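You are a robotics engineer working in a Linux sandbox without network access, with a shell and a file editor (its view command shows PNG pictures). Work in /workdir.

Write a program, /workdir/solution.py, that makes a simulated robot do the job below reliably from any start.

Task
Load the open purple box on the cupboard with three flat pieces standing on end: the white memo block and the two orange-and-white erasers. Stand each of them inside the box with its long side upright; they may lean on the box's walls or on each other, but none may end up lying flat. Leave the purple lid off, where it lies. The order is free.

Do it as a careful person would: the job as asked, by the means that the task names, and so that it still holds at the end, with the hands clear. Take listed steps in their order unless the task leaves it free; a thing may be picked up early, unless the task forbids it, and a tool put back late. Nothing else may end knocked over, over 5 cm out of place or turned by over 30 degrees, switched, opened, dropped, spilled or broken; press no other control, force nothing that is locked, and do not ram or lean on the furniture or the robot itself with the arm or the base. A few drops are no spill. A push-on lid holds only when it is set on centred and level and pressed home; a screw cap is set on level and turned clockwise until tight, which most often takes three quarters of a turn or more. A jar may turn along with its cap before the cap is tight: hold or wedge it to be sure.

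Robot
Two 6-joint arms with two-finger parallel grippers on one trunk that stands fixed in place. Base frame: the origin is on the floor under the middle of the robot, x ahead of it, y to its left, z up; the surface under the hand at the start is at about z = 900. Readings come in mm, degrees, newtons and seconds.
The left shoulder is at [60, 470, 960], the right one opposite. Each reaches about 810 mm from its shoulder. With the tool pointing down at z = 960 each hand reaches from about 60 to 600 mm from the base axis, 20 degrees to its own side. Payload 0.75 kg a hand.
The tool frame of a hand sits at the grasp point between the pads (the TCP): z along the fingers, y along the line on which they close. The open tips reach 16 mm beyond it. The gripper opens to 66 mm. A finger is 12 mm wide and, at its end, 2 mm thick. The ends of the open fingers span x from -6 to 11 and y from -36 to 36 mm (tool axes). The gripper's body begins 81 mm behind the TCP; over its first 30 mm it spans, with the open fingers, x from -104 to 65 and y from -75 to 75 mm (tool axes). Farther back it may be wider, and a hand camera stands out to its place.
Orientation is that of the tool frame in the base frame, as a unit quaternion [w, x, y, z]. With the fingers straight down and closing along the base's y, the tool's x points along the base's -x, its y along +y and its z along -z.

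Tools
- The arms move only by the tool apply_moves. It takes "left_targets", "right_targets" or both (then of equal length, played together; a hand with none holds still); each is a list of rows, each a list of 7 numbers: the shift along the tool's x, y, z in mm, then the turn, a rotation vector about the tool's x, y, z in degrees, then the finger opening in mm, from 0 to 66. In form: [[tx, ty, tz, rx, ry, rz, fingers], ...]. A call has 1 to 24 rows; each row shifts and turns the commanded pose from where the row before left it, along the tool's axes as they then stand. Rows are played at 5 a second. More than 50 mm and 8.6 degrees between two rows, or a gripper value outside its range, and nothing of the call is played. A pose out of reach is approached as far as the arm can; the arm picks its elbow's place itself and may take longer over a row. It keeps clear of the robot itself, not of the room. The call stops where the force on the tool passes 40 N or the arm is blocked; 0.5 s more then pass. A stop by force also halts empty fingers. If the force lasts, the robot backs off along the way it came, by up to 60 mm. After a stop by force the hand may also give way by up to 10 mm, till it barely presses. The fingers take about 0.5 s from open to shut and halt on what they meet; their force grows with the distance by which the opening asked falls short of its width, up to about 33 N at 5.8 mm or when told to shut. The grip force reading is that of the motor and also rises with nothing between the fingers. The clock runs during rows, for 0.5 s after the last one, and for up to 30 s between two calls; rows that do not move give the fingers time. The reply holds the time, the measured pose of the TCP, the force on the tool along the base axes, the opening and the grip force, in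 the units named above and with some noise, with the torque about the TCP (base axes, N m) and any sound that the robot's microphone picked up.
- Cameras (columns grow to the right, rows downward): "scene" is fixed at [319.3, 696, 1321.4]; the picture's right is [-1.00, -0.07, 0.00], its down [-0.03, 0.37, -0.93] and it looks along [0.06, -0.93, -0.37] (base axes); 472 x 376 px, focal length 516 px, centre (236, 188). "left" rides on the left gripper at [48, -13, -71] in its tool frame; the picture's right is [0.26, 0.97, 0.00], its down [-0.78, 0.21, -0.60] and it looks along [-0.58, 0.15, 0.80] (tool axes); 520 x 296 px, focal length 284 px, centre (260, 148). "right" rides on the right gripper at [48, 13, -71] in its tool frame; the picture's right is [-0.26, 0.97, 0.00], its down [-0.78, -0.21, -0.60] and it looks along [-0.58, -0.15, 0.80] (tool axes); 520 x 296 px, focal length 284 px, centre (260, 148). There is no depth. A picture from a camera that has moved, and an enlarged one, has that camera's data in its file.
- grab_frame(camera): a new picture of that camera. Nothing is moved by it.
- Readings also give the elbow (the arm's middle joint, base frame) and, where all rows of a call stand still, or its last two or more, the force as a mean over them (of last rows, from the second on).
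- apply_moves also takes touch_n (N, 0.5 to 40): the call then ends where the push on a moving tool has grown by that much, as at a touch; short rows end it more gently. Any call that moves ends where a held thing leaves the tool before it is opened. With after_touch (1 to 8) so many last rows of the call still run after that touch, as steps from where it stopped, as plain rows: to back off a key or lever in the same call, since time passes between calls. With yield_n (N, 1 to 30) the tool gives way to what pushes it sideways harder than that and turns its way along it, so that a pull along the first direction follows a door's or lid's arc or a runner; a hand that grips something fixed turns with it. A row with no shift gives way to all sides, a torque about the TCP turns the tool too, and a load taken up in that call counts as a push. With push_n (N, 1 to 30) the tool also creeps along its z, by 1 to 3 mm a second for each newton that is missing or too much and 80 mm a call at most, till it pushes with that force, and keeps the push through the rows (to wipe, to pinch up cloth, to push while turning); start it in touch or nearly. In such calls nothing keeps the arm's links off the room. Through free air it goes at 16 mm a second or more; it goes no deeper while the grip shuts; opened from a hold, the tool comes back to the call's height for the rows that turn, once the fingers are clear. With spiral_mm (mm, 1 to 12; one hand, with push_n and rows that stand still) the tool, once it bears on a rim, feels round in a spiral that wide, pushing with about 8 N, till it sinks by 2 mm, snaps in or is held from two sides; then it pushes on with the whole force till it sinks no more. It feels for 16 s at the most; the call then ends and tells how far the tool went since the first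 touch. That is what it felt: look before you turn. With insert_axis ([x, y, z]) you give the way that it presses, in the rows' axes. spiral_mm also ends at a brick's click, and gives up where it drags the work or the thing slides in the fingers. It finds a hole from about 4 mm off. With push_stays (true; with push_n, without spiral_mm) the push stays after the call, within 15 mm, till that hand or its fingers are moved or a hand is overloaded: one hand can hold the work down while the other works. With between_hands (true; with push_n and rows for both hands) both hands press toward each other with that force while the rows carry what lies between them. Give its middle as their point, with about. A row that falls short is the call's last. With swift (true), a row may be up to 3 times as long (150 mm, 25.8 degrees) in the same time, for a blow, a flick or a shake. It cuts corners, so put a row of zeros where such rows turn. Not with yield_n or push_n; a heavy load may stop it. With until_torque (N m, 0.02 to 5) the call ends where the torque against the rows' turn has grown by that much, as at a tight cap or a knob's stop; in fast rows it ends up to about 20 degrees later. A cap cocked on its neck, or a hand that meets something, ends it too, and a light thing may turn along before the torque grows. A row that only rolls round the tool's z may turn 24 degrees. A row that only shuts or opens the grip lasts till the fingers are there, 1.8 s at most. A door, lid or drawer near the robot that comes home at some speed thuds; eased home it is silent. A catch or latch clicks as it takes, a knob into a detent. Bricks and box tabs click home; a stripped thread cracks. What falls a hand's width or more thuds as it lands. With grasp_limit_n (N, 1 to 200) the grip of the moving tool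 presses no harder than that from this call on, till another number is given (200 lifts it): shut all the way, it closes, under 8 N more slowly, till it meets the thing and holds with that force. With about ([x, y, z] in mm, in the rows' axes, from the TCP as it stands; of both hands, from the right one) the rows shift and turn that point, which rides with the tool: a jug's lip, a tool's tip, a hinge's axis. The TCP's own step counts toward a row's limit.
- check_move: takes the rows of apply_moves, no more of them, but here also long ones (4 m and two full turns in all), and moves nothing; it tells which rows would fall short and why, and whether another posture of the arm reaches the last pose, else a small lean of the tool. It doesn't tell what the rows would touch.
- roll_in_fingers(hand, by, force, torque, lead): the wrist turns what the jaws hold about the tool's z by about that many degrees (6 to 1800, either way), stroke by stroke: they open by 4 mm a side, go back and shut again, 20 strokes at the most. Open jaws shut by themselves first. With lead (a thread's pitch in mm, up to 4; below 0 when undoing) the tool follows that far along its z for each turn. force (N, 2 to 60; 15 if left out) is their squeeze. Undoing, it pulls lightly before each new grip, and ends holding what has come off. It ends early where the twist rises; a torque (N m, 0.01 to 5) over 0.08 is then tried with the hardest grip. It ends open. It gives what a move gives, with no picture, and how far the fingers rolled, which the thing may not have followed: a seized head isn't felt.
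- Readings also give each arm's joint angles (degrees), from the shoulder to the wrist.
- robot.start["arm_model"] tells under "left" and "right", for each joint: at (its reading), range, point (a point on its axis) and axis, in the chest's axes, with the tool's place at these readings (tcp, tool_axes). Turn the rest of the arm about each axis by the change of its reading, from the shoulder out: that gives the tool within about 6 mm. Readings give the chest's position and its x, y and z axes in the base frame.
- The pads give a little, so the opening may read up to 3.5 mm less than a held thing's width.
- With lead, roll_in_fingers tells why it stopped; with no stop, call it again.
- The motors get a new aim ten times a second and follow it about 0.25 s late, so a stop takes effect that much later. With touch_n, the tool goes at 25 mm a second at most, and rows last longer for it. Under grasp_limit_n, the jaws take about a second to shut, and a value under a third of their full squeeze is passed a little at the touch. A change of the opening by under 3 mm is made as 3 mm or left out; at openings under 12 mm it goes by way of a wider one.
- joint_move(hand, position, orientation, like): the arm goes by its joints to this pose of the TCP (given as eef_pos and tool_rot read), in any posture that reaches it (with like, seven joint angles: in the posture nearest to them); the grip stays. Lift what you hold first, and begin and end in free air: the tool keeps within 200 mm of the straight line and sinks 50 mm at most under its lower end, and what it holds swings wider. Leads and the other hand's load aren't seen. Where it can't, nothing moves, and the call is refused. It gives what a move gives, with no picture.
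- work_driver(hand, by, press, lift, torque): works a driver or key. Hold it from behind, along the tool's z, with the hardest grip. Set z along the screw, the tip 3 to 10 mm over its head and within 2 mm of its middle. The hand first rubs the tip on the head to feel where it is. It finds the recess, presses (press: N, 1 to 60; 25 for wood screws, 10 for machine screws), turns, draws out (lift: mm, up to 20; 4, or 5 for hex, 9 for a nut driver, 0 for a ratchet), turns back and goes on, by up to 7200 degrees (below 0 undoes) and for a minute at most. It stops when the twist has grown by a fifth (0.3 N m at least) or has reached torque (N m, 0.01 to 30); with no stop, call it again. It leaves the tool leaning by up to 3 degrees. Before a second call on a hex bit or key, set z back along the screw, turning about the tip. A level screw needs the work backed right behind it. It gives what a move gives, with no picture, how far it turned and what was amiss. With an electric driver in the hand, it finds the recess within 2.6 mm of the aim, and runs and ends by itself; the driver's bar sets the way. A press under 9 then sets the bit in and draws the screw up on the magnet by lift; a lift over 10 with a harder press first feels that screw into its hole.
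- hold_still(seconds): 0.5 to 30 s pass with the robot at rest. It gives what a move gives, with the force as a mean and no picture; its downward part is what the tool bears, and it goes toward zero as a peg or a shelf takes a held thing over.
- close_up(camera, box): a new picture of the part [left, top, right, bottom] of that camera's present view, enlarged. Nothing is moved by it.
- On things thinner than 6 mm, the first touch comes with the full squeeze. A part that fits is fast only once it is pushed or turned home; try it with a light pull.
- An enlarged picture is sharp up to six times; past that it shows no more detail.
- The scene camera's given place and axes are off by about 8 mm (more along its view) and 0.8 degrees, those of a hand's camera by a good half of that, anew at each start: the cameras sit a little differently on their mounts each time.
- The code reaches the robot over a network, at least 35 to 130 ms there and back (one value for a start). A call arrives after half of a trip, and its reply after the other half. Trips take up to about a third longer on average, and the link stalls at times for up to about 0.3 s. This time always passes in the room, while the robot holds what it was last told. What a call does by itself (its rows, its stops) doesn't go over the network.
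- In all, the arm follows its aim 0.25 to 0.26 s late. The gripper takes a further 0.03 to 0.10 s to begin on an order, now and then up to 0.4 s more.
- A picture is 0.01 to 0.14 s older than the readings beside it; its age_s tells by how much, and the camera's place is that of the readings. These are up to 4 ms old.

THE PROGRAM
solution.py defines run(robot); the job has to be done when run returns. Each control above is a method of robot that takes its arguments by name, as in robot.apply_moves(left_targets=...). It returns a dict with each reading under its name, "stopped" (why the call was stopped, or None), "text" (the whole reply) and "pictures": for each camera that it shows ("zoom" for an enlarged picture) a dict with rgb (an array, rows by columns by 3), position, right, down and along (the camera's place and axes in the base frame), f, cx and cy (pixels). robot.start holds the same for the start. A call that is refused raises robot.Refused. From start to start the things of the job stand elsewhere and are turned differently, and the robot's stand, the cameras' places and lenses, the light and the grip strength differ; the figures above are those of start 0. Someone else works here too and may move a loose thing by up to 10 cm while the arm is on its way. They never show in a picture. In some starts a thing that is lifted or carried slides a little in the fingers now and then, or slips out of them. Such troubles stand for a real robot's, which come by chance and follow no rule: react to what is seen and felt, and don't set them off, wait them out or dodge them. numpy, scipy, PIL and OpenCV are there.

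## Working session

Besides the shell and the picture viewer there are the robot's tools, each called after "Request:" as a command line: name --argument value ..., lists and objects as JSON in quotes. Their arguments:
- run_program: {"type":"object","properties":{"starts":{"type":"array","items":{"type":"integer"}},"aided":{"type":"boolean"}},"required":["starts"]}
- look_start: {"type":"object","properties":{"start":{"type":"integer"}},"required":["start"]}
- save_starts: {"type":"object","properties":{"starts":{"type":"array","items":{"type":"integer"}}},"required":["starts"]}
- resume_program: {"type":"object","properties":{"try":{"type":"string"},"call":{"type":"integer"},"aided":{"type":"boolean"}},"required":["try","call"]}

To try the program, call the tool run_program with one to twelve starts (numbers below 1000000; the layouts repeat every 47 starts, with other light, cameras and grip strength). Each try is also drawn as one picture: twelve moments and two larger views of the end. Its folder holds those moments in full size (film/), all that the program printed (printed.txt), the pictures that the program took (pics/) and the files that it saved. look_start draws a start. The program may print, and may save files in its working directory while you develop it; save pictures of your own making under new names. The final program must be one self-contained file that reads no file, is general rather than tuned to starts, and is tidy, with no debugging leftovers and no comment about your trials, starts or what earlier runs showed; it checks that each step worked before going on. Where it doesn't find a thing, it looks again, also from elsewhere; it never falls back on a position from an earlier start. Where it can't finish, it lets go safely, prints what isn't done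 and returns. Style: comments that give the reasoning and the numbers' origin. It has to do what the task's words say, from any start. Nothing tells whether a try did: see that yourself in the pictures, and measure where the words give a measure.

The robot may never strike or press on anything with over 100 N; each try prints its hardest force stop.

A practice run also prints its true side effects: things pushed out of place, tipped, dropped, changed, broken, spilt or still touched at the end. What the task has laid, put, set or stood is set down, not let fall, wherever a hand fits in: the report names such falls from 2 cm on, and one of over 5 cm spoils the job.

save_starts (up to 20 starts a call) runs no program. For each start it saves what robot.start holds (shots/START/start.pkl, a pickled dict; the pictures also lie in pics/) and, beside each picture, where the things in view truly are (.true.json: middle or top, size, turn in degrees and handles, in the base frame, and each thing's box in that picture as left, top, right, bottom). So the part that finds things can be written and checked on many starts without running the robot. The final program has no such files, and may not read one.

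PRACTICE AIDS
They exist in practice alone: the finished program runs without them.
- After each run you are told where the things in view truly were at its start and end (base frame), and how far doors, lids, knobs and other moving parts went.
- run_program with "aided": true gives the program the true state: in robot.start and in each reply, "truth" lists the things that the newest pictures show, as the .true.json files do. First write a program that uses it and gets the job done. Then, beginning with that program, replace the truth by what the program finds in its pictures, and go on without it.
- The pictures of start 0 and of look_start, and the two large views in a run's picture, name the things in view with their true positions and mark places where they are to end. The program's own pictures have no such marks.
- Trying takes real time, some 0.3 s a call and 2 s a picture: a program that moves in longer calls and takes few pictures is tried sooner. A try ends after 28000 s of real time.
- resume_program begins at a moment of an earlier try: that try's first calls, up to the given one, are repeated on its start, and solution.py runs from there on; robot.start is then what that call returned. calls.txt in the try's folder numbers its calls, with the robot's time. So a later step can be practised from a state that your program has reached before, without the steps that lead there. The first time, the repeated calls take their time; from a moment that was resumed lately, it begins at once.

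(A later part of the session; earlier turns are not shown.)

```bash
cd /workdir; cat dev/wrap.py | head -120; tail -70 runs/067_start978/log.txt | cut -c1-220
```

```text
"dev wrapper: runs main with logging"
import sys,pickle,time,traceback,numpy as np
sys.path.insert(0,'/workdir/dev')
import main as m, dbg, cv2
LOG=open('log.txt','w'); state={'t':0,'truth':None,'n':0,'calls':0}; PICS=[]; FITS=[]; SENDS=[]
def log(*a): print('[%d %.0f]'%(state['calls'],state['t']),*a,file=LOG,flush=True)
r1=lambda v:np.round(v,1)
def P(M): return '%s yaw %.1f tilt %.1f'%(r1(M[:3,3]),m.bearing(M[:,0]),np.degrees(np.arccos(np.clip(M[2,2],-1,1))))
class Proxy:
    def __init__(s,r):
        s.r=r; s.start=r.start; s.Refused=r.Refused
        if r.start['time_s']>1:
            base=pickle.load(open('/workdir/shots/46/start.pkl','rb')); st=r.hold_still(seconds=1)
            s.start={**base,**st,'pictures':{n:r.grab_frame(camera=n)['pictures'][n] for n in('left','right')}}
    def __getattr__(s,n):
        f=getattr(s.r,n)
        def g(**k):
            x=f(**k); state['calls']+=1; state['t']=x.get('time_s',state['t']); state['reply']=x
            if x.get('truth'): state['truth']=x['truth']
            if x.get('stopped'): log('STOP',x['text'][:600])
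            if n in('apply_moves','joint_move'):
                ex=[l for l in x['text'].split('\n') if l and 'joints allow' not in l and not l.startswith(('left_','right_','time_s','chest'))]
                if ex and ex!=state.get('ex'): log('  text',' | '.join(ex)[:300]); state['ex']=ex
            for p in (x.get('pictures') or {}).values(): state['shot']=p
            return x
        return g
def hook(obj,name,after=None,before=None):
    f=getattr(obj,name)
    def g(*a,**k):
        if before: before(*a,**k)
        t=time.process_time()
        try: r=f(*a,**k)
        except m.Trouble as e:
            if not getattr(e,'told',0): log('TROUBLE in',name,e); e.told=1
            raise
        state['dt']=time.process_time()-t
        if after: after(r,*a,**k)
        return r
    setattr(obj,name,g)
def tr():
    T=state['truth']; T=T.get('things',T) if isinstance(T,dict) else T
    return ' '.join('%s%s t%s;'%(t['name'][:1],str([int(v) for v in t['centre']]).replace(' ',''),t.get('tilt')) for t in T or [] if t['name'] in('eraser','memo block') and 'centre' in t)
def onpic(p,arm,*a,**k):
    p.id=len(PICS); p.call=state['calls']
    for q in PICS[-6:-4]:
        if 'pic' in q: q['hidden']=q.pop('pic').hidden>.5
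    PICS.append(dict(shot=state['shot'],arm=arm.name,cast=p.cast,joints=p.joints,camera=p.camera,mount=arm.mount,width=arm.width,truth=state['truth'],call=state['calls'],pic=p))
def onfit(f,p,kind,guess,spread,slack):
    FITS.append(dict(id=p.id,kind=kind.name,guess=guess,spread=spread,slack=slack,fit=f and tuple(f)))
def install():
    hook(m.Arm,'picture',onpic); hook(m,'fit_thing',onfit)
    hook(m.Arm,'settle',lambda r,a,t,*x,**k: log('  settle' if r else 'SETTLE FAILED',a.name,r1(m.difference(a.tool(),t))))
    hook(m.Arm,'move',lambda r,a,t,*x,**k: log('  move',a.name,r1(t[:3,3]),'err',r1(m.difference(a.tool(),t)),'q',np.round(a.joints),'F',state['reply'][a.name+'_ft_force']))
    hook(m.Arm,'swing',lambda r,a,q: log('  swing',a.name,r1(a.tool()[:3,3]),'q',np.round(a.joints),'dq',r1(a.joints-q)))
    hook(m.Arm,'jump',lambda r,a,q: log('  jump',a.name,r1(a.tool()[:3,3]),'q',np.round(a.joints),'dq',r1(a.joints-q)))
    hook(m.Arm,'grip',lambda r,a,o,**k: log('  grip',a.name,o,a.width,state['reply'][a.name+'_finger_force']))
    def b(s,a,p,t,f): state['c0']=s.cost; state['p0']=t.pose
    hook(m.Survey,'add',lambda r,s,a,p,t,f: log(' seen#%d'%p.id,a.name,t.kind.name,'%.2f/%.2f'%(f.match,f.shown),'spot',t.spot,'dc %.1f'%(s.cost-state['c0']),P(t.pose),'d',r1(m.difference(t.pose,state['p0'])[:3])),b)
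    hook(m.Job,'look',lambda r,j,a,t,**k: r or log('LOOK FAILED #%d'%(len(PICS)-1),t.kind.name))
    hook(m.Job,'calibrate',lambda r,j,a: log('calibrated' if a.calibrated else 'NOT CALIBRATED',a.name,r1(a.errors)))
    hook(m.Job,'find_mount',lambda r,j,a: log('mount',a.name,r1(m.difference(a.mount,a.reported_mount))))
    hook(m.Job,'pick',None,lambda j,p,pl,*x: log('PICK',p.kind.name,pl.arm.name,pl.end,pl.tilt,'cost %.1f'%pl.cost))
    def sb(a,c,**k): state['s0']=(a.joints.copy(),a.command.copy())
    hook(m.Arm,'send',lambda r,a,c,**k: SENDS.append((state['calls'],a.name,*state['s0'],np.array(c),a.joints.copy(),a.lag_errors.copy())),sb)
    import extra; extra.install(m,hook,log,state,PICS,FITS,tr,P)
def run(robot,fn=None):
    install()
    robot=Proxy(robot)
    try: (fn or m.run)(robot)
    except Exception: log(traceback.format_exc()); traceback.print_exc(limit=-2,file=sys.stdout)
    for p in PICS:
        if 'pic' in p: p['hidden']=p.pop('pic').hidden>.5
    pickle.dump(dict(pics=PICS,fits=FITS,sends=SENDS,start=dict(robot.start)),open('log.pkl','wb'))
    print('done t',state['t'],'calls',state['calls'])
[151 169]   settle left [ 0.7  0.1  1.4 -0.3 -0.1  0.4]
[152 170]   grip left 0 0.0 0.0
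[153 175]   move left [595.   53.  964.7] err [-0.4  0.3  2.8 -0.1 -0.1  0.1] q [-38.  37.  66.   1.  27.  -3.] F [22.4, -18.4, 0.5]
[154 176]   grip left 0 0.0 0.0
[155 178]   move left [ 594.4   53.4 1017.6] err [-1.1  0.6  0.9  0.3  0.5 -0. ] q [-38.  35.  59.   1.  36.  -3.] F [-2.5, 1.4, -10.7]
[156 180]   grip left 66.0 65.7 0.2
[158 183]   jump left [ 531.7  139.4 1144.5] q [ -34.    8.   83.   -7.   29. -173.] dq [-0.1 -0.2  0.3  0.2 -0.2 -0.5]
[160 183]  seen#49 left box 0.98/1.00 spot 4 dc 1.4 [630.   24.6 928.9] yaw 89.1 tilt 0.4 d [10.4 -8.6 -0.1]
[160 183] slid [630.   24.6 928.9] yaw 89.1 tilt 0.4 [-19.9  15.1   0. ]
[160 183]  make_way False 0s
[160 183] PICK eraser left -1 32.5 cost 2.9
[162 198]   jump left [408.6 164.  986.6] q [-53.  11.  96.  33.  61. -77.] dq [ 0.1 -0.1  0.4 -0.4 -0.6  0.5]
[163 200]   grip left 38.0 39.1 0.1
[165 200]  seen#51 left eraser 0.96/1.00 spot 2 dc 1.5 [471.9 176.  905.6] yaw -170.3 tilt 0.2 d [-0.5  0.6 -0.2]
[166 202]   move left [441.9 170.9 937.2] err [-1.6  0.8 -1.1 -0.3  0.2  0.1] q [-49.  17.  98.  35.  52. -79.] F [2.7, -2.6, 6.6]
[166 202]   settle left [-1.6  0.8 -1.1 -0.3  0.2  0.1]
[168 202]  seen#53 left eraser 0.98/1.00 spot 2 dc 3.0 [471.  176.3 905.5] yaw -170.2 tilt 0.3 d [-0.9  0.3 -0.1]
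[169 204]   move left [445.2 171.8 919.4] err [ 1.2 -0.4 -0.2 -0.2  0.2  0.2] q [-49.  19.  98.  37.  50. -81.] F [1.2, -3.6, 7.6]
[169 204]   settle left [ 1.2 -0.4 -0.2 -0.2  0.2  0.2]
[171 204]  seen#55 left eraser 0.86/1.00 spot 2 dc 2.3 [470.6 175.5 906.1] yaw -170.3 tilt 0.2 d [-0.5 -0.8  0.6]
[172 206]   grip left 0 20.9 25.8
[174 206]  hold#57 True 0.96/0.60 [-0.4 -0.3  0.2  0.3  0.5  0.1] at [470.9 175.6 906.2] yaw -170.5 tilt 0.1 w 20.9 m[619,254,907] t0; e[471,178,906] t0; e[505,-141,906] t0;
[175 208]   move left [440.5 170.3 937.8] err [-0.3 -1.5  1.2 -0.7 -0.1 -0.3] q [-49.  17.  97.  35.  52. -79.] F [0.1, 1.7, -10.7]
[175 208] hoist [[441.0, 170.0, 1038.0]] 0.0s
[176 210]   move left [ 440.5  170.3 1037.8] err [-1.4 -0.2 -2.9 -0.1 -0.1 -0.5] q [-49.  12.  86.  30.  67. -68.] F [-0.5, 0.3, -10.2]
[178 210]  hold#59 True 0.96/0.61 [-1.3  0.6  1.8 -0.7 -0.3 -0.5] at [ 464.7  174.6 1020.9] yaw -170.3 tilt 0.3 w 20.9 m[619,254,907] t0; e[463,176,1022] t0; e[505,-141,906] t0;
[181 223]   swing left [ 583.8   65.5 1051.2] q [-42.  31.  63.  23.  35. 150.] dq [-0.1  0.1 -0.4  0.2  0.1 -0.6]
[183 223] hold#62 True 0.98/0.61 [ 1.5 -0.2  0.1  0.4  2.9  0.2] at [ 595.8   59.8 1025.7] yaw -35.6 tilt 89.7 w 20.9 m[619,254,907] t0; e[596,62,1026] t90; e[505,-141,906] t0;
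[185 223]  seen#64 left box 0.99/0.62 spot 4 dc 7.3 [628.6  25.8 928.5] yaw 89.2 tilt 0.9 d [-1.4  1.2 -0.4]
[186 224]   swing left [ 582.5   70.4 1046.2] q [-41.  31.  61.  19.  40. 154.] dq [ 0.1 -0.   0.1  0.1  0.6  0.3]
[187 226]   move left [ 639.5   40.6 1028. ] err [ 0.1  0.7 -1.3  0.3  0.1 -0.2] q [-39.  52.  26.  14.  52. 162.] F [-25.8, 21.6, -8.0]
[189 226]  hold#66 True 0.97/0.61 [ 0.1 -0.1 -0.1 -0.1  0.  -0.1] at [ 650.2   36.2 1000.6] yaw -26.7 tilt 86.3 w 20.9 m[619,254,907] t0; e[650,38,1000] t86; e[505,-141,906] t0;
[190 226] LOOK FAILED #67 box
[191 226] lacks#68 False
[192 228]   move left [ 639.4   40.5 1027.9] err [ 0.5 -0.1  0.9  0.1 -0.1  0.2] q [-40.  53.  25.  14.  52. 161.] F [-25.9, 23.5, -8.3]
[192 228]   settle left [ 0.5 -0.1  0.9  0.1 -0.1  0.2]
[193 229]   move left [ 642.5   39.  1008.7] err [ 0.3 -0.3  6.1 -0.3 -0.2  0.1] q [-40.  53.  28.  15.  49. 160.] F [23.5, -20.9, 5.5]
[194 231]   move left [645.6  37.5 989.5] err [ 0.6  0.7 -3.   0.  -0.  -0.1] q [-39.  53.  33.  15.  44. 159.] F [6.2, -5.4, 7.4]
[195 232]   move left [648.6  36.  970.4] err [ 0.   0.6 -5.1  0.3  0.3  0. ] q [-39.  55.  34.  16.  42. 158.] F [-4.4, 2.8, 3.7]
[195 232]   settle left [ 0.   0.6 -5.1  0.3  0.3  0. ]
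[196 234]   move left [650.2  35.3 959.3] err [ 1.   0.   2.2 -0.1 -0.3  0.2] q [-39.  55.  34.  17.  41. 157.] F [5.8, -5.2, 8.6]
[197 235]   move left [650.2  35.3 955.5] err [ 1.  -0.8  6.1 -0.3 -0.4 -0.3] q [-39.  55.  34.  16.  41. 158.] F [30.7, -26.5, 4.1]
[197 235] lowered [ 1.  -0.8  1.2 -0.3 -0.4 -0.3]
[197 235] let go [662.1  29.2 935.6] yaw -24.5 tilt 87.0 q [34. 41.]
[198 236] STOP time_s: 236.0
left_eef_pos: [650.5, 34.2, 960.2]
left_tool_rot: [0.103, 0.878, -0.194, 0.426]
left_ft_force: [17.1, -15.1, 3.5]
left_mean force: [29.75, -25.71, 4.0]
left_moment: [0.15, 0.28, 0.05]
left_opening: 23.9
left_finger_force: 0.1
left_joint angles: [39.2, 54.9, 0.0, 35.3, -16.4, 39.7, -158.0]
left_elbow: [277.3, 292.9, 1084.2]
right_eef_pos: [269.0, -377.7, 1169.0]
right_tool_rot: [0.008, -0.201, 0.979, 0.014]
right_ft_force: [-0.2, -0.7, 0.6]
right_mean force: [-0.35, 0.17, 0.0]
right_moment: [-0.03, -0.02, 0.0]
right_opening: 65.9
right_finger_force: 0.1
right_joint angles: [22.5, 
[198 236]   text stops so far: 2, the hardest at 40 N | stopped in row 1 (left hand): the force on the tool passed its limit at 40 N (the readings are from after the stop); the commanded pose is now the measured one
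[198 236] TROUBLE in send the left arm stopped in row 1 (left hand): the force on the tool passed its limit at 40 N (the readings are from after the stop); the commanded pose is now the measured one
[198 236] RECOVER m[619,254,907] t0; e[661,32,935] t89; e[505,-141,906] t0;
[199 238]   text stops so far: 2, the hardest at 40 N
[199 238]   move left [ 634.7   47.8 1060. ] err [-1.7  1.7 16.7 -0.9 -1.3 -0.1] q [-39.  49.  25.  13.  54. 163.] F [-22.2, 18.6, -10.0]
[200 240]   grip left 66.0 65.9 0.1
[202 244]   jump left [ 269.3  380.1 1165.9] q [-23. -21.  91.   1. 110.  -5.] dq [-0.   0.  -0.2 -0.   0.3 -0. ]
[204 245]   jump right [ 273.5 -377.7 1162.3] q [ 23. -20.  91.   2. 110.  -1.] dq [-0.   0.9 -0.2  0.3 -0.1 -0.1]
```

```bash
cd /workdir && cat src/h_job.py | sed -n 1,435p
```

```text
# ----------------------------------------------------------------------------------- handling

GRIP = 28       # N; firm, since the pieces are pinched far from their middle
PINCH = np.array([4, 0, 12])      # the middle of the pinched patch, in the tool frame


class Job(Scout):

    def look_again(self, arm, piece):
        """From close by; a piece that is gone from there is forgotten, so that it is searched for."""
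        before = piece.pose
        if not self.look(arm, piece, shown=.3):
            self.pieces.remove(piece)
            raise Trouble(f"the {piece.kind.name} is no longer where it was")
        if np.linalg.norm((piece.pose - before)[:2, 3]) > 15:
            raise Trouble(f"the {piece.kind.name} is not quite where it was")

    def is_held(self):
        return abs(self.load.arm.width - self.load.piece.kind.size[1]) < 4

    def check_hold(self):
        """Feels that the piece is still there, and measures how it sits in the fingers.
        Returns whether the picture showed that clearly."""
        arm, piece, hold, _ = self.load
        kind = piece.kind
        if not self.is_held():
            raise Trouble(f"the {kind.name} is not in the fingers")
        # Between the pads it can slide along x and z, and turn about y.
        axes = both_blocks(arm.mount[:3, :3].T)
        spread = axes @ np.diag([4, 1, 4, 1, 6, 1]) ** 2 @ axes.T
        whole = self.view(arm, piece)
        close = self.enlarged(arm, piece, whole, inverse(arm.mount) @ hold)
        best, before = .68, inverse(arm.mount) @ hold
        for angle, slack in [(0, 1), (0, 4), (0, 10), (12, 6), (-12, 6), (25, 6), (-25, 6)]:
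            guess = inverse(arm.mount) @ pose(rot_y(angle), PINCH - rot_y(angle) @ PINCH) @ hold
            rough = fit_thing(whole, kind, guess, spread, slack)
            fit = rough and fit_thing(close, kind, rough.seen, spread, min(slack, 2))
            if convincing(fit, best, .4):
                # A large slide is the less likely reading of a picture, so it has to fit all the better.
                worth = fit.match - np.abs(difference(fit.seen, before)).max() / 100
                if worth > best:
                    best, self.load = worth, self.load._replace(hold=arm.mount @ fit.seen)
            if best > .88:
                break
        return self.load.hold is not hold

    def hoist(self, plan):
        return plan_hoist(plan, self.load.piece.kind, self.load.hold, self.things(), self.chart)

    def pick(self, piece, plan):
        """Takes the piece up, aiming afresh from each picture on the way to it."""
        arm, kind = plan.arm, piece.kind

        def aimed_afresh():
            fresh = plan_pick(arm, kind, piece.pose, plan.end, plan.tilt, self.things(piece), margin=0)
            if fresh is None:
                raise Trouble(f"the {kind.name} can't be taken as planned")
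            return fresh

        arm.failed.append(plan.grasp)
        self.bring(arm, plan.look)
        arm.grip(open_for(kind))
        self.look_again(arm, piece)
        plan = aimed_afresh()
        arm.move(plan.over, 8)
        arm.settle(plan.over, 3, 6)
        self.look_again(arm, piece)
        plan = aimed_afresh()
        arm.move(plan.grasp, 6, free=False)
        for _ in range(2):
            if not arm.settle(plan.grasp, 2, 1.5):
                raise Trouble(f"the fingers do not get round the {kind.name}")
            self.look_again(arm, piece)
            plan = aimed_afresh()
            if np.linalg.norm((arm.tool() - plan.grasp)[:3, 3]) < 3:
                break
        arm.grip(0, grasp_limit_n=GRIP)
        # The pads centre the piece and turn it square to them.
        place = carry(inverse(arm.tool()), piece.pose[:3, 3]) * (1, 0, 1)
        hold = pose(grasp_frame(kind, plan.end, plan.tilt)[:3, :3].T, place)
        self.load, piece.spot = Load(arm, piece, hold, plan), None
        self.check_hold()
        grasp = arm.failed.pop()
        self.chart.clear_under(piece)
        arm.move(plan.over, 8)
        for tool in self.hoist(plan):
            arm.move(tool)
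        if not self.check_hold():
            arm.failed.append(grasp)
            raise Trouble(f"the {kind.name} does not sit in the fingers as it was taken")

    def foot_at(self, tool):
        """The height of the held piece's lowest point with the hand at this pose."""
        return carry(tool @ self.load.hold, self.load.piece.kind.hull)[:, 2].min()

    def press(self, down, step):
        """Straight down over the pose down, by steps of so many mm, until the hand sinks no more.
        It is left pressing with about as many newtons, since the arm yields by 1 mm a newton."""
        arm = self.load.arm
        for _ in range(4):
            before = arm.tool()[2, 3]
            arm.move(shifted(down, (0, 0, before - down[2, 3] - step)), 3, free=False)
            if before - arm.tool()[2, 3] < step / 4:
                break

    def lower(self, start, down):
        """From start until the piece rests, which should be at down.  Returns False, with the hand
        back at start, if something stops it short of that."""
        arm, way, ground = self.load.arm, difference(start, down), self.foot_at(down)
        # In stages, so that the hand presses but little on anything that is in its way.
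        for height in np.linspace(way[2], 10, int(way[2] / 25) + 2)[1:]:
            halt = nudged(down, way * height / way[2])
            arm.move(halt, 6, free=False)
            if height > 10 and arm.tool()[2, 3] > halt[2, 3] + 10:
                break
        else:
            arm.settle(halt, 2, 8)
            # Dropped by even a few mm, a piece on end may bounce over, so it is let go pressed down.
            self.press(down, 6)
            if self.foot_at(arm.tool()) > ground + 3:       # the joints' friction can swallow so short a step
                self.press(down, 10)
            # The hold is known to 5 mm in height; a piece that touches earlier must have slid.
            if self.foot_at(arm.tool()) > ground + 7:
                self.check_hold()
            if self.foot_at(arm.tool()) < ground + 8:
                return True
        arm.move(start, 8)
        return False

    def let_go(self, opening):
        arm, piece, hold, _ = self.load
        piece.pose, self.load = arm.tool() @ hold, None
        arm.grip(opening)

    def lay(self, plan):
        """Lays the held piece flat on the cupboard, going the way of a Pick backwards."""
        arm, piece = self.load[:2]
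        arm.failed.append(plan.grasp)
        way = self.hoist(plan)[::-1] + [plan.over, plan.grasp]
        self.travel(arm, way[0])
        self.check_hold()
        sag = max(0, TABLE - self.foot_at(plan.grasp))
        *way, over, down = (arm.within_reach(shifted(tool, (0, 0, sag)), 4) for tool in way[1:])
        for tool in way + [over]:
            arm.move(tool)
        if not self.lower(over, down):
            raise Trouble(f"something is under the {piece.kind.name}")
        arm.failed.pop()
        self.let_go(open_for(piece.kind))
        arm.move(over, 8)
        self.rise(arm)
        self.look_after(arm, piece, plan.look)

    def way_back(self):
        """The Pick by which the held piece was taken; if that has failed, one for bare wood near there."""
        arm, piece, _, pick = self.load
        kind, taken = piece.kind, pick.grasp @ inverse(grasp_frame(piece.kind, pick.end, pick.tilt))
        if not arm.doubt(pick.grasp):
            return pick
        for skew, distance, angle in itertools.product(range(0, 360, 45), range(40, 200, 40), range(0, 360, 45)):
            place = lying(kind, *(taken[:2, 3] + rot_z(angle)[:2, 0] * distance), bearing(taken[:, 0]) + skew)
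            plan = self.chart.has_room(kind, place) and plan_pick(arm, kind, place, pick.end, pick.tilt, self.things())
            if plan and not arm.doubt(plan.grasp):
                return plan
        return pick

    def look_after(self, arm, piece, tool):
        """Sees where a piece has got to; if it is not there, it is forgotten and searched for."""
        arm.grip(WIDE)
        self.travel(arm, arm.within_reach(tool))
        piece.pose = lying(piece.kind, *piece.pose[:2, 3], bearing(piece.pose[:, 0]))
        if not self.look(arm, piece):
            self.pieces.remove(piece)

    def draw(self, piece, plan):
        """Slides a piece along the cupboard with the fingertips."""
        arm, planned = plan.arm, piece.pose
        arm.failed.append(plan.start)
        self.bring(arm, plan.look)
        self.look_again(arm, piece)
        before = piece.pose
        look, over, start, finish, clear, place = (shifted(each, (before - planned)[:3, 3]) for each in plan[2:8])
        arm.grip(plan.opening)
        arm.move(over, 8)
        arm.settle(over, 2, 3)
        piece.pose, piece.spot = place, None
        arm.move(start, 4, free=False)
        arm.move(finish, 5, free=False)
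        arm.move(arm.within_reach(clear, 8), 10)
        self.look_after(arm, piece, shifted(look, (place - before)[:3, 3]))
        if np.linalg.norm((piece.pose - before)[:2, 3]) < 8:
            raise Trouble(f"the {piece.kind.name} does not slide")

    def see_box_afresh(self, arm):
        if not self.peer(arm, 0):
            self.find_box(arm)

    def slide_box(self, plan):
        """Slides the box along the cupboard by one of its walls."""
        arm, before = plan.arm, self.box.pose
        arm.failed.append(plan.start)
        self.see_box_afresh(arm)
        off = difference(self.box.pose, before)
        if np.linalg.norm(off[:2]) > 10 or abs(wrapped(off[5], 90)) > 5:
            raise Trouble("the box is not quite where it was")
        start = shifted(plan.start, off[:3])
        self.travel(arm, shifted(start, (0, 0, 50)))
        arm.grip(plan.opening)
        arm.settle(shifted(start, (0, 0, 27)), 2, 4)
        arm.move(start, 4, free=False)
        if not arm.settle(start, 2, 2):
            raise Trouble("the fingers do not get down to the box's wall")
        start = arm.tool()
        try:
            arm.grip(0, grasp_limit_n=GRIP / 2)
            arm.move(shifted(start, plan.shift), 2, free=False)
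        finally:
            shift = (arm.tool() - start)[:3, 3] * (1, 1, 0)
            for thing in [self.box] + self.standing():
                thing.pose, thing.spot = shifted(thing.pose, shift), None
            self.slid = self.slid + shift
            arm.grip(plan.opening)
        arm.move(arm.within_reach(shifted(arm.tool(), (0, 0, 50)), 8), 8)
        arm.grip(WIDE)
        assumed = self.box.pose
        self.see_box_afresh(arm)
        self.slid = self.slid + (self.box.pose - assumed)[:3, 3] * (1, 1, 0)
        if np.linalg.norm((self.box.pose - before)[:2, 3]) < np.linalg.norm(plan.shift) / 2:
            raise Trouble("the box does not slide")

    def vantage(self, arm, ready):
        """A pose near ready from which the camera sees the box past the fingers and their load."""
        picture, axes = self.view(arm), rot_z(bearing(ready[:, 2]))

        def worth(tool):
            shown = picture.shows(carry(inverse(tool @ arm.mount) @ self.box.pose, BOX.hull))
            return min(shown, .6) - np.linalg.norm((tool - ready)[:3, 3]) / 700

        shifts = itertools.product((0, -30, -60), (0, -45, 45, -90, 90), (0, 40))
        tools = (arm.within_reach(shifted(ready, axes @ shift)) for shift in shifts)
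        return max((tool for tool in tools if tool is not None), key=worth)

    def sees_box(self, arm):
        """Close to it the hand may hide the box's outline; its colour still tells that it is there."""
        if self.look(arm, self.box, shown=.2):
            return True
        picture = self.view(arm, self.box)
        return not picture.lacks("purple", carry(inverse(picture.camera) @ self.box.pose, BOX.hull))

    def aim_into_box(self):
        """Brings the held piece over the box, until neither has shifted since the way in was planned."""
        arm, piece, _, pick = self.load
        kind = piece.kind

        def updated(plan, before):
            """The plan for the same place in the box as it is now seen, or None if that won't do."""
            shift = (self.box.pose - before)[:3, 3]
            if np.linalg.norm(shift) > 10 or abs(wrapped(bearing(self.box.pose[:, 0]) - bearing(before[:, 0]), 90)) > 4:
                return None
            stand = plan.stand._replace(place=shifted(plan.stand.place, shift))
            return plan_put(arm, kind, self.load.hold, stand, self.things(), margin=0)

        for _ in range(5):
            places = stands(kind, pick.end, self.box, self.standing())
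            plan, ideal = (best_put(arm, kind, hold, places, self.things())
                           for hold in (self.load.hold, inverse(grasp_frame(kind, pick.end, pick.tilt))))
            # At full reach, a piece that has sagged may only go where it is in the next one's way.
            if plan is None or (ideal and len(self.standing()) < 2 and plan.cost > ideal.cost + 1.5 * DETOUR):
                break
            self.travel(arm, self.vantage(arm, plan.ready))
            before, measured = self.box.pose, self.check_hold()
            if not self.look(arm, self.box, shown=.2):
                self.find_box(arm)
            plan = updated(plan, before)
            if plan is None:
                continue
            self.travel(arm, plan.ready)
            arm.move(plan.entry)
            before, measured = self.box.pose, self.check_hold() or measured
            fresh = measured and self.sees_box(arm) and updated(plan, before)
            if fresh:
                return fresh
            arm.failed.append(plan.down)
            arm.move(plan.ready)
            if not measured:
                break
        raise Trouble(f"there is no way into the box with the {kind.name} as it is held")

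    def put(self):
        """Stands the held piece in the box."""
        arm, piece = self.load[:2]
        for _ in range(3):
            plan = self.aim_into_box()
            arm.failed.append(plan.down)
            arm.move(plan.entry, 8)
            arm.settle(plan.entry, 3, 6)
            if self.lower(plan.entry, plan.down):
                break
            arm.move(plan.ready)
        else:
            raise Trouble(f"the {piece.kind.name} does not go down into the box")
        arm.failed.pop()
        self.let_go(release_for(piece.kind))
        piece.pose, piece.standing = self.on_foot(piece), True
        early = (0, 0, max(0, arm.tool()[2, 3] - plan.down[2, 3]))
        arm.move(arm.within_reach(shifted(plan.off, early), 4), 4)
        arm.move(plan.entry, 10)
        arm.move(plan.ready, 20)
        arm.grip(WIDE)
        self.look(arm, self.box, shown=.25)
        if not self.seen_standing(arm, piece):
            self.inspect([piece])

    def box_floor(self):
        return self.box.pose[2, 3] - BOX.size[2] / 2 + BOX_FLOOR

    def on_foot(self, piece):
        """Where a piece that is let go nearly upright comes to stand on the box's floor."""
        up = piece.pose[:3, 0] * np.sign(piece.pose[2, 0])
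        foot = piece.pose[:3, 3] - up * piece.kind.size[0] / 2
        height = self.box_floor() + piece.kind.size[0] / 2
        return pose(turn(np.cross(up, (0, 0, 1)) / DEG) @ piece.pose[:3, :3], (*foot[:2], height))

    def seen_standing(self, arm, piece):
        """Whether the picture shows the piece upright in the box, near where it was left."""
        kind, whole = piece.kind, self.view(arm, piece)
        guess = inverse(whole.camera) @ piece.pose
        if whole.shows(carry(guess, kind.hull)) < .25:
            return False
        close = self.view(arm, piece, whole, whole.project(carry(guess, cuboid(kind.size + 16))))
        for lean, slack in ((1.5, 2), (1.5, 5), (1.5, 10), (8, 7)):       # it may also have tipped against something
            spread = level_spread(whole, 5, 2, lean, 8)
            rough = fit_thing(whole, kind, guess, spread, slack)
            fit = rough and fit_thing(close, kind, rough.seen, spread, 2)
            if convincing(fit, .6, .25):
                place = close.camera @ fit.seen
                if is_upright(place) and np.linalg.norm((place - piece.pose)[:3, 3]) < 15:
                    if fit.shown > .5:
                        piece.pose = shifted(place, (0, 0, self.box_floor() - carry(place, kind.hull)[:, 2].min()))
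                    return True
        return False

    def seen_fallen(self, arm, piece):
        """Whether the picture shows the piece flat on the box's floor."""
        whole, middle = self.view(arm, piece), self.box.pose[:2, 3]
        for guess in search(whole, piece.kind, middle - 30, middle + 30):
            guess = shifted(guess, (0, 0, BOX_FLOOR))
            fit = fit_thing(whole, piece.kind, inverse(whole.camera) @ guess, level_spread(whole, 10, 1, 1, 10), 6)
            if lies_in(self.box, guess) and convincing(fit, .75, .6):
                piece.pose, piece.standing = whole.camera @ fit.seen, False
                return True
        return False

    def peer(self, arm, aside):
        """Looks into the box from as steeply above as the arm can reach; returns whether it is seen."""
        tools = (self.aimed(arm, self.box.pose[:3, 3], aside, tilt, 180) for tilt in range(35, 75, 5))
        tool = next((tool for tool in tools if tool is not None), None)
        if tool is not None:
            self.bring(arm, tool)
        return tool is not None and self.look(arm, self.box, shown=.25)

    def inspect(self, pieces):
        """Looks into the box from several sides until each of pieces has been seen in it.
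        One that isn't is looked for elsewhere; returns those that are nowhere to be seen."""
        unseen = list(pieces)
        for arm, aside in itertools.product(self.working(), (0, 40, -40, 20, -20)):
            if unseen and self.peer(arm, aside):
                unseen = [piece for piece in unseen
                          if not (self.seen_standing(arm, piece) or self.seen_fallen(arm, piece))]
        if unseen:
            self.pieces = [piece for piece in self.pieces if piece not in unseen]
            self.sweep(self.working(), LYING, [OVERLOOKS])
            # What is not found lying anywhere is most likely hidden behind another piece.
            for piece in list(unseen):
                if self.missing(piece.kind):
                    self.pieces.append(piece)
                else:
                    unseen.remove(piece)
        return unseen

    def rise(self, arm):
        """Straight up, as far as the arm can, till the hand is clear of everything low."""
        here = arm.tool()
        high = arm.within_reach(shifted(here, (0, 0, TABLE + 160 - here[2, 3])), 12)
        if high is not None and here[2, 3] < TABLE + 150:
            arm.move(high, 15)

    def recover(self):
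        """After a trouble: what is still held is laid down, and the hands go up."""
        if self.load:
            arm, piece = self.load[:2]
            arm.rest()
            if self.is_held():
                self.rise(arm)
                self.lay(self.way_back())
            else:
                self.pieces.remove(piece)
                self.load = None
                if arm.tool()[2, 3] < TABLE + 40:       # it may be pinched askew
                    arm.grip(max(open_for(piece.kind), min(WIDE, arm.width + 8)))
        for arm in self.arms:
            self.rise(arm)
            if arm.opening < WIDE:
                arm.grip(WIDE)

    def carry_out(self, piece, plan):
        if isinstance(plan, Pick):
            self.pick(piece, plan)
            self.put()
        elif isinstance(plan, Relay):
            self.pick(piece, plan.pick)
            self.lay(plan.lay)
        elif isinstance(plan, Draw):
            self.draw(piece, plan)
        else:
            self.slide_box(plan)

    def make_way(self, waiting):
        """Fetches a piece from where the filled box would keep the hand from it; if need be, the box
        is slid aside for that, and back afterwards.  Returns whether there was anything to do."""
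        arms, aside = self.working(), np.linalg.norm(self.slid) > 10
        home = self.box.moved(-self.slid) if aside else self.box
        for piece in waiting:
            kind, place = piece.kind, piece.pose
            if any_picks(arms, kind, place, []) and not any_picks(arms, kind, place, [filled(home)]):
                self.make_chart()
                self.chart.clear_under(piece)
                options = Options(arms, piece, home, self.things(piece))
                plan = options.relay(self.chart) or options.draw(self.chart)
                # The box is slid from its own place only, so that it goes back over wood that was seen bare.
                if not plan and not aside:
                    plan = options.slide(self.chart)
                if plan:
                    self.carry_out(piece, plan)
                    return True
```

View /workdir/runs/067_start978/film.png

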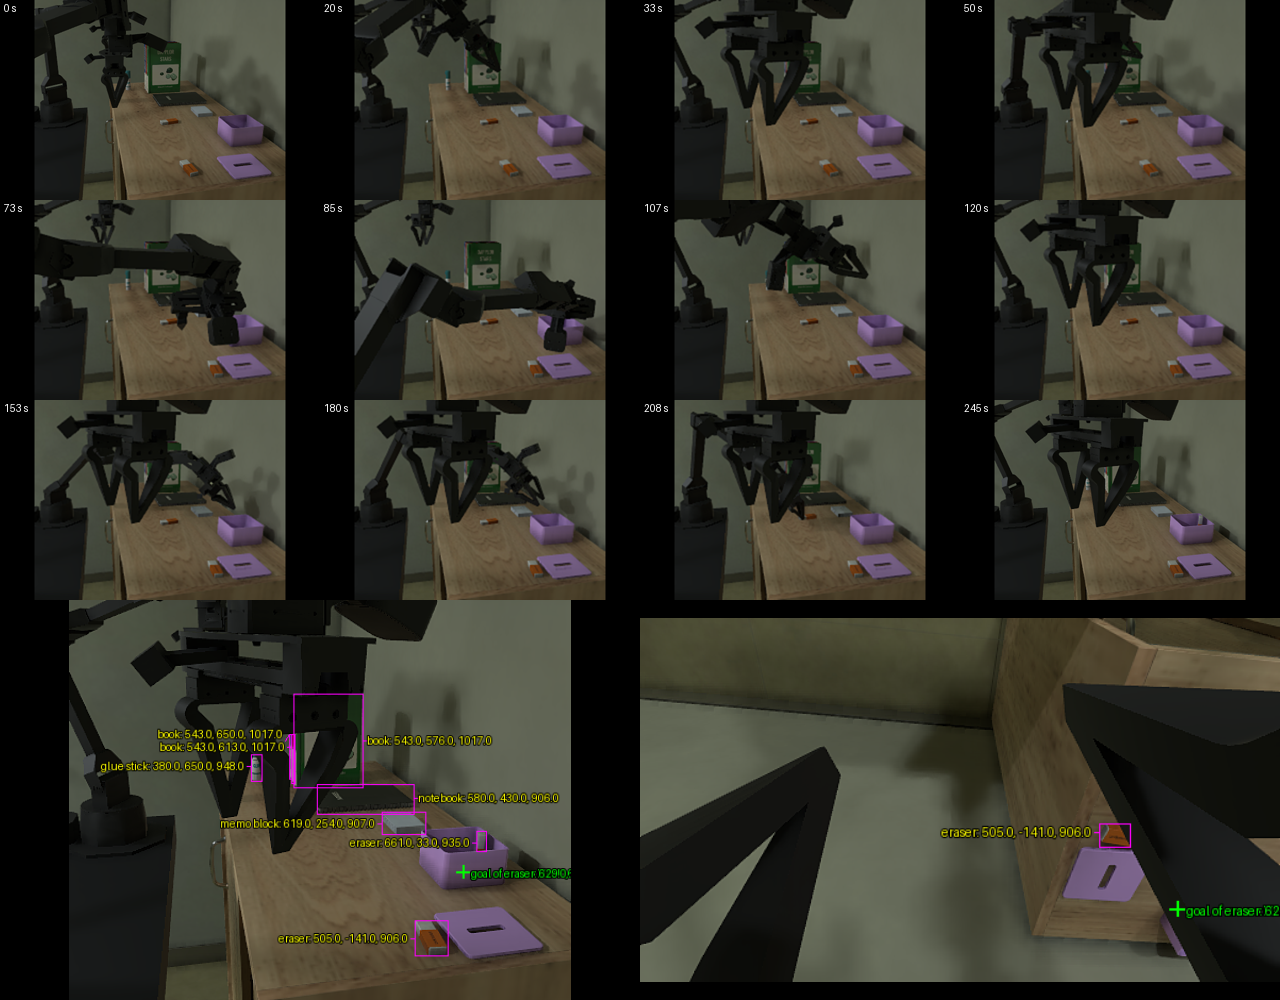

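```bash
cd /workdir && for r in 1260 1307 1240 1252; do echo == $r; grep -E "slid |PICK|let go|TROUBLE|stops so far.*stopped|lowered" runs/067_start$r/log.txt | cut -c1-150; done; grep -n -B22 -m1 "slid " runs/067_start1260/log.txt | cut -c1-170
```

```text
== 1260
[132 144]   text stops so far: 1, the hardest at 40 N | stopped in row 4 (left hand): the force on the tool passed its limit at 40 N (the readings are
[132 144] TROUBLE in send the left arm stopped in row 4 (left hand): the force on the tool passed its limit at 40 N (the readings are from after the s
[137 149]   text stops so far: 2, the hardest at 40 N | stopped in row 1 (left hand): the force on the tool passed its limit at 40 N (the readings are
[137 149] TROUBLE in send the left arm stopped in row 1 (left hand): the force on the tool passed its limit at 40 N (the readings are from after the s
[139 151]   text stops so far: 3, the hardest at 40 N | stopped in row 2 (left hand): the force on the tool passed its limit at 40 N (the readings are
[139 151] TROUBLE in send the left arm stopped in row 2 (left hand): the force on the tool passed its limit at 40 N (the readings are from after the s
[148 160]   text stops so far: 4, the hardest at 40 N | stopped in row 5 (left hand): the force on the tool passed its limit at 40 N (the readings are
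[148 160] TROUBLE in send the left arm stopped in row 5 (left hand): the force on the tool passed its limit at 40 N (the readings are from after the s
[173 193] TROUBLE in slide_box the box does not slide
[174 195] PICK eraser left -1 32.5 cost 3.8
[211 246]   text stops so far: 5, the hardest at 40 N | stopped in row 4 (left hand): the force on the tool passed its limit at 40 N (the readings are
[211 246] TROUBLE in send the left arm stopped in row 4 (left hand): the force on the tool passed its limit at 40 N (the readings are from after the s
[219 255] lowered [ 2.5 -0.1  0.8 -0.5 -0.9 -0. ]
[219 255] let go [671.2  24.9 935.6] yaw -24.5 tilt 87.5 q [33. 37.]
[228 263] PICK eraser left -1 35.0 cost 5.6
[238 286]   text stops so far: 6, the hardest at 40 N | stopped in row 3 (left hand): the force on the tool passed its limit at 40 N (the readings are
[238 286] TROUBLE in send the left arm stopped in row 3 (left hand): the force on the tool passed its limit at 40 N (the readings are from after the s
[245 292]   text stops so far: 7, the hardest at 40 N | stopped in row 4 (left hand): the force on the tool passed its limit at 40 N (the readings are
[245 292] TROUBLE in send the left arm stopped in row 4 (left hand): the force on the tool passed its limit at 40 N (the readings are from after the s
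[257 302]   text stops so far: 8, the hardest at 40 N | stopped in row 4 (left hand): the force on the tool passed its limit at 40 N (the readings are
[257 302] TROUBLE in send the left arm stopped in row 4 (left hand): the force on the tool passed its limit at 40 N (the readings are from after the s
[281 326]   text stops so far: 9, the hardest at 40 N | stopped in row 2 (left hand): the force on the tool passed its limit at 40 N (the readings are
[281 326] TROUBLE in send the left arm stopped in row 2 (left hand): the force on the tool passed its limit at 40 N (the readings are from after the s
[291 338] lowered [ 1.5 -0.1  0.3 -0.4 -0.5  0.4]
[291 338] let go [644.6  -2.2 935.1] yaw 144.6 tilt 90.7 q [42. 31.]
[295 345]   text stops so far: 10, the hardest at 40 N | stopped in row 3 (left hand): the force on the tool passed its limit at 40 N (the readings ar
[295 345] TROUBLE in send the left arm stopped in row 3 (left hand): the force on the tool passed its limit at 40 N (the readings are from after the s
[308 356] PICK memo block left -1 32.5 cost 2.0
[314 366]   text stops so far: 11, the hardest at 40 N | stopped in row 3 (left hand): the force on the tool passed its limit at 40 N (the readings ar
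[314 366] TROUBLE in send the left arm stopped in row 3 (left hand): the force on the tool passed its limit at 40 N (the readings are from after the s
[316 368]   text stops so far: 12, the hardest at 40 N | stopped in row 2 (left hand): the force on the tool passed its limit at 40 N (the readings ar
[316 368] TROUBLE in send the left arm stopped in row 2 (left hand): the force on the tool passed its limit at 40 N (the readings are from after the s
[383 436] lowered [ 0.8 -2.6 -1.1 -0.5 -0.7 -0.6]
[383 436] let go [634.8  20.5 944.3] yaw -12.9 tilt 88.8 q [47. 35.]
== 1307
[124 143]   text stops so far: 1, the hardest at 40 N | stopped in row 4 (left hand): the force on the tool passed its limit at 40 N (the readings are
[124 143] TROUBLE in send the left arm stopped in row 4 (left hand): the force on the tool passed its limit at 40 N (the readings are from after the s
[133 152]   text stops so far: 2, the hardest at 40 N | stopped in row 4 (left hand): the force on the tool passed its limit at 40 N (the readings are
[133 152] TROUBLE in send the left arm stopped in row 4 (left hand): the force on the tool passed its limit at 40 N (the readings are from after the s
[149 176] slid [628.3  27.  929. ] yaw 89.5 tilt 0.4 [-21.6  16.6   0. ]
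[149 176] PICK eraser left -1 32.5 cost 2.7
[156 197] TROUBLE in pick the eraser is no longer where it was
[162 205] PICK eraser left -1 32.5 cost 2.7
[199 266]   text stops so far: 3, the hardest at 40 N | stopped in row 5 (left hand): the force on the tool passed its limit at 40 N (the readings are
[199 266] TROUBLE in send the left arm stopped in row 5 (left hand): the force on the tool passed its limit at 40 N (the readings are from after the s
[204 272]   text stops so far: 4, the hardest at 40 N | stopped in row 4 (left hand): the force on the tool passed its limit at 40 N (the readings are
[204 272] TROUBLE in send the left arm stopped in row 4 (left hand): the force on the tool passed its limit at 40 N (the readings are from after the s
[218 288] lowered [ 0.7  0.7  2.5 -0.2 -0.6  0. ]
[218 288] let go [659.9  33.6 937.1] yaw -27.1 tilt 87.1 q [43. 33.]
[222 295]   text stops so far: 5, the hardest at 40 N | stopped in row 3 (left hand): the force on the tool passed its limit at 40 N (the readings are
[222 295] TROUBLE in send the left arm stopped in row 3 (left hand): the force on the tool passed its limit at 40 N (the readings are from after the s
[235 305] PICK eraser left -1 37.5 cost 4.2
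[242 323]   text stops so far: 6, the hardest at 40 N | stopped in row 3 (left hand): the force on the tool passed its limit at 40 N (the readings are
[242 323] TROUBLE in send the left arm stopped in row 3 (left hand): the force on the tool passed its limit at 40 N (the readings are from after the s
[250 330]   text stops so far: 7, the hardest at 40 N | stopped in row 3 (left hand): the force on the tool passed its limit at 40 N (the readings are
[250 330] TROUBLE in send the left arm stopped in row 3 (left hand): the force on the tool passed its limit at 40 N (the readings are from after the s
[287 370]   text stops so far: 8, the hardest at 40 N | stopped in row 4 (left hand): the force on the tool passed its limit at 40 N (the readings are
[287 370] TROUBLE in send the left arm stopped in row 4 (left hand): the force on the tool passed its limit at 40 N (the readings are from after the s
[294 378]   text stops so far: 9, the hardest at 40 N | stopped in row 4 (left hand): the force on the tool passed its limit at 40 N (the readings are
[294 378] TROUBLE in send the left arm stopped in row 4 (left hand): the force on the tool passed its limit at 40 N (the readings are from after the s
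[297 381] lowered [ 1.2 -0.4  0.7 -0.5 -0.3  0.1]
[297 381] let go [635.    5.  935.7] yaw 123.6 tilt 90.5 q [34. 45.]
[306 390] PICK memo block left -1 32.5 cost 1.7
[312 400]   text stops so far: 10, the hardest at 40 N | stopped in row 3 (left hand): the force on the tool passed its limit at 40 N (the readings ar
[312 400] TROUBLE in send the left arm stopped in row 3 (left hand): the force on the tool passed its limit at 40 N (the readings are from after the s
[366 454] lowered [ 1.  -3.5  4.3  0.5 -1.3 -0.8]
[366 454] let go [622.3  26.3 949.5] yaw -51.2 tilt 89.2 q [46. 44.]
== 1240
[148 177] slid [660.3 -87.2 929. ] yaw 60.7 tilt 0.4 [-25.2 -16.7   0. ]
[148 177] PICK eraser right -1 32.5 cost 1.7
[187 227] lowered [ 0.1  1.3  0.4  0.  -0.5  0.2]
[187 227] let go [667.6 -51.5 935.4] yaw 56.6 tilt 86.8 q [43. 37.]
[228 270] PICK eraser left 1 20.0 cost 0.0
[256 307] lowered [ 0.5 -0.3 -1.7 -0.4 -0.2  0.1]
[256 307] let go [491.2  48.1 904.5] yaw -98.9 tilt 0.9 q [51. 78.]
[264 317] PICK eraser right -1 32.5 cost 1.6
[310 377] lowered [ 2.4 -0.6  0.9  0.6 -0.4 -0.5]
[310 377] let go [659.1 -70.3 935.4] yaw 55.1 tilt 87.2 q [48. 40.]
[351 419] PICK memo block left 1 20.0 cost 0.0
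[381 451] lowered [-0.8  0.6 -0.6  0.  -0.3  0. ]
[381 451] let go [428.5  80.4 907.4] yaw 19.7 tilt 0.3 q [71. 74.]
[389 460] PICK memo block right 1 32.5 cost 0.7
[435 515] lowered [ 0.4  2.1 -0.4  0.8 -0.5 -0.1]
[435 515] let go [656.5 -86.7 945. ] yaw -115.5 tilt 88.9 q [46. 46.]
== 1252
[113 136] TROUBLE in slide_box the box is not quite where it was
[113 136] PICK eraser left -1 32.5 cost 5.5
[122 168] TROUBLE in pick the eraser is no longer where it was
[128 177] PICK eraser left -1 32.5 cost 5.6
[154 228] TROUBLE in put there is no way into the box with the eraser as it is held
[166 251] lowered [-0.4 -2.6 -9.  -0.7 -0.4 -0.4]
[166 251] let go [370.3   2.8 902.4] yaw 175.2 tilt 10.9 q [79. 60.]
[175 264] PICK eraser left -1 32.5 cost 5.5
[216 326] lowered [ 2.3  1.   1.2 -0.1 -0.6  0.1]
[216 326] let go [685.6  36.7 935.3] yaw 171.7 tilt 90.6 q [40. 30.]
[257 377] PICK eraser left -1 32.5 cost 6.5
[308 437] lowered [ 1.7 -1.7  3.5 -1.3 -0.8  0.4]
[308 437] let go [650.   16.8 938.8] yaw 123.6 tilt 91.5 q [30. 48.]
[317 446] PICK memo block left -1 30.0 cost 2.0
[363 505] lowered [ 0.7  0.   3.3 -0.6 -1.4 -0.1]
[363 505] let go [654.2  43.8 948.9] yaw -104.9 tilt 89.3 q [48. 36.]
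```

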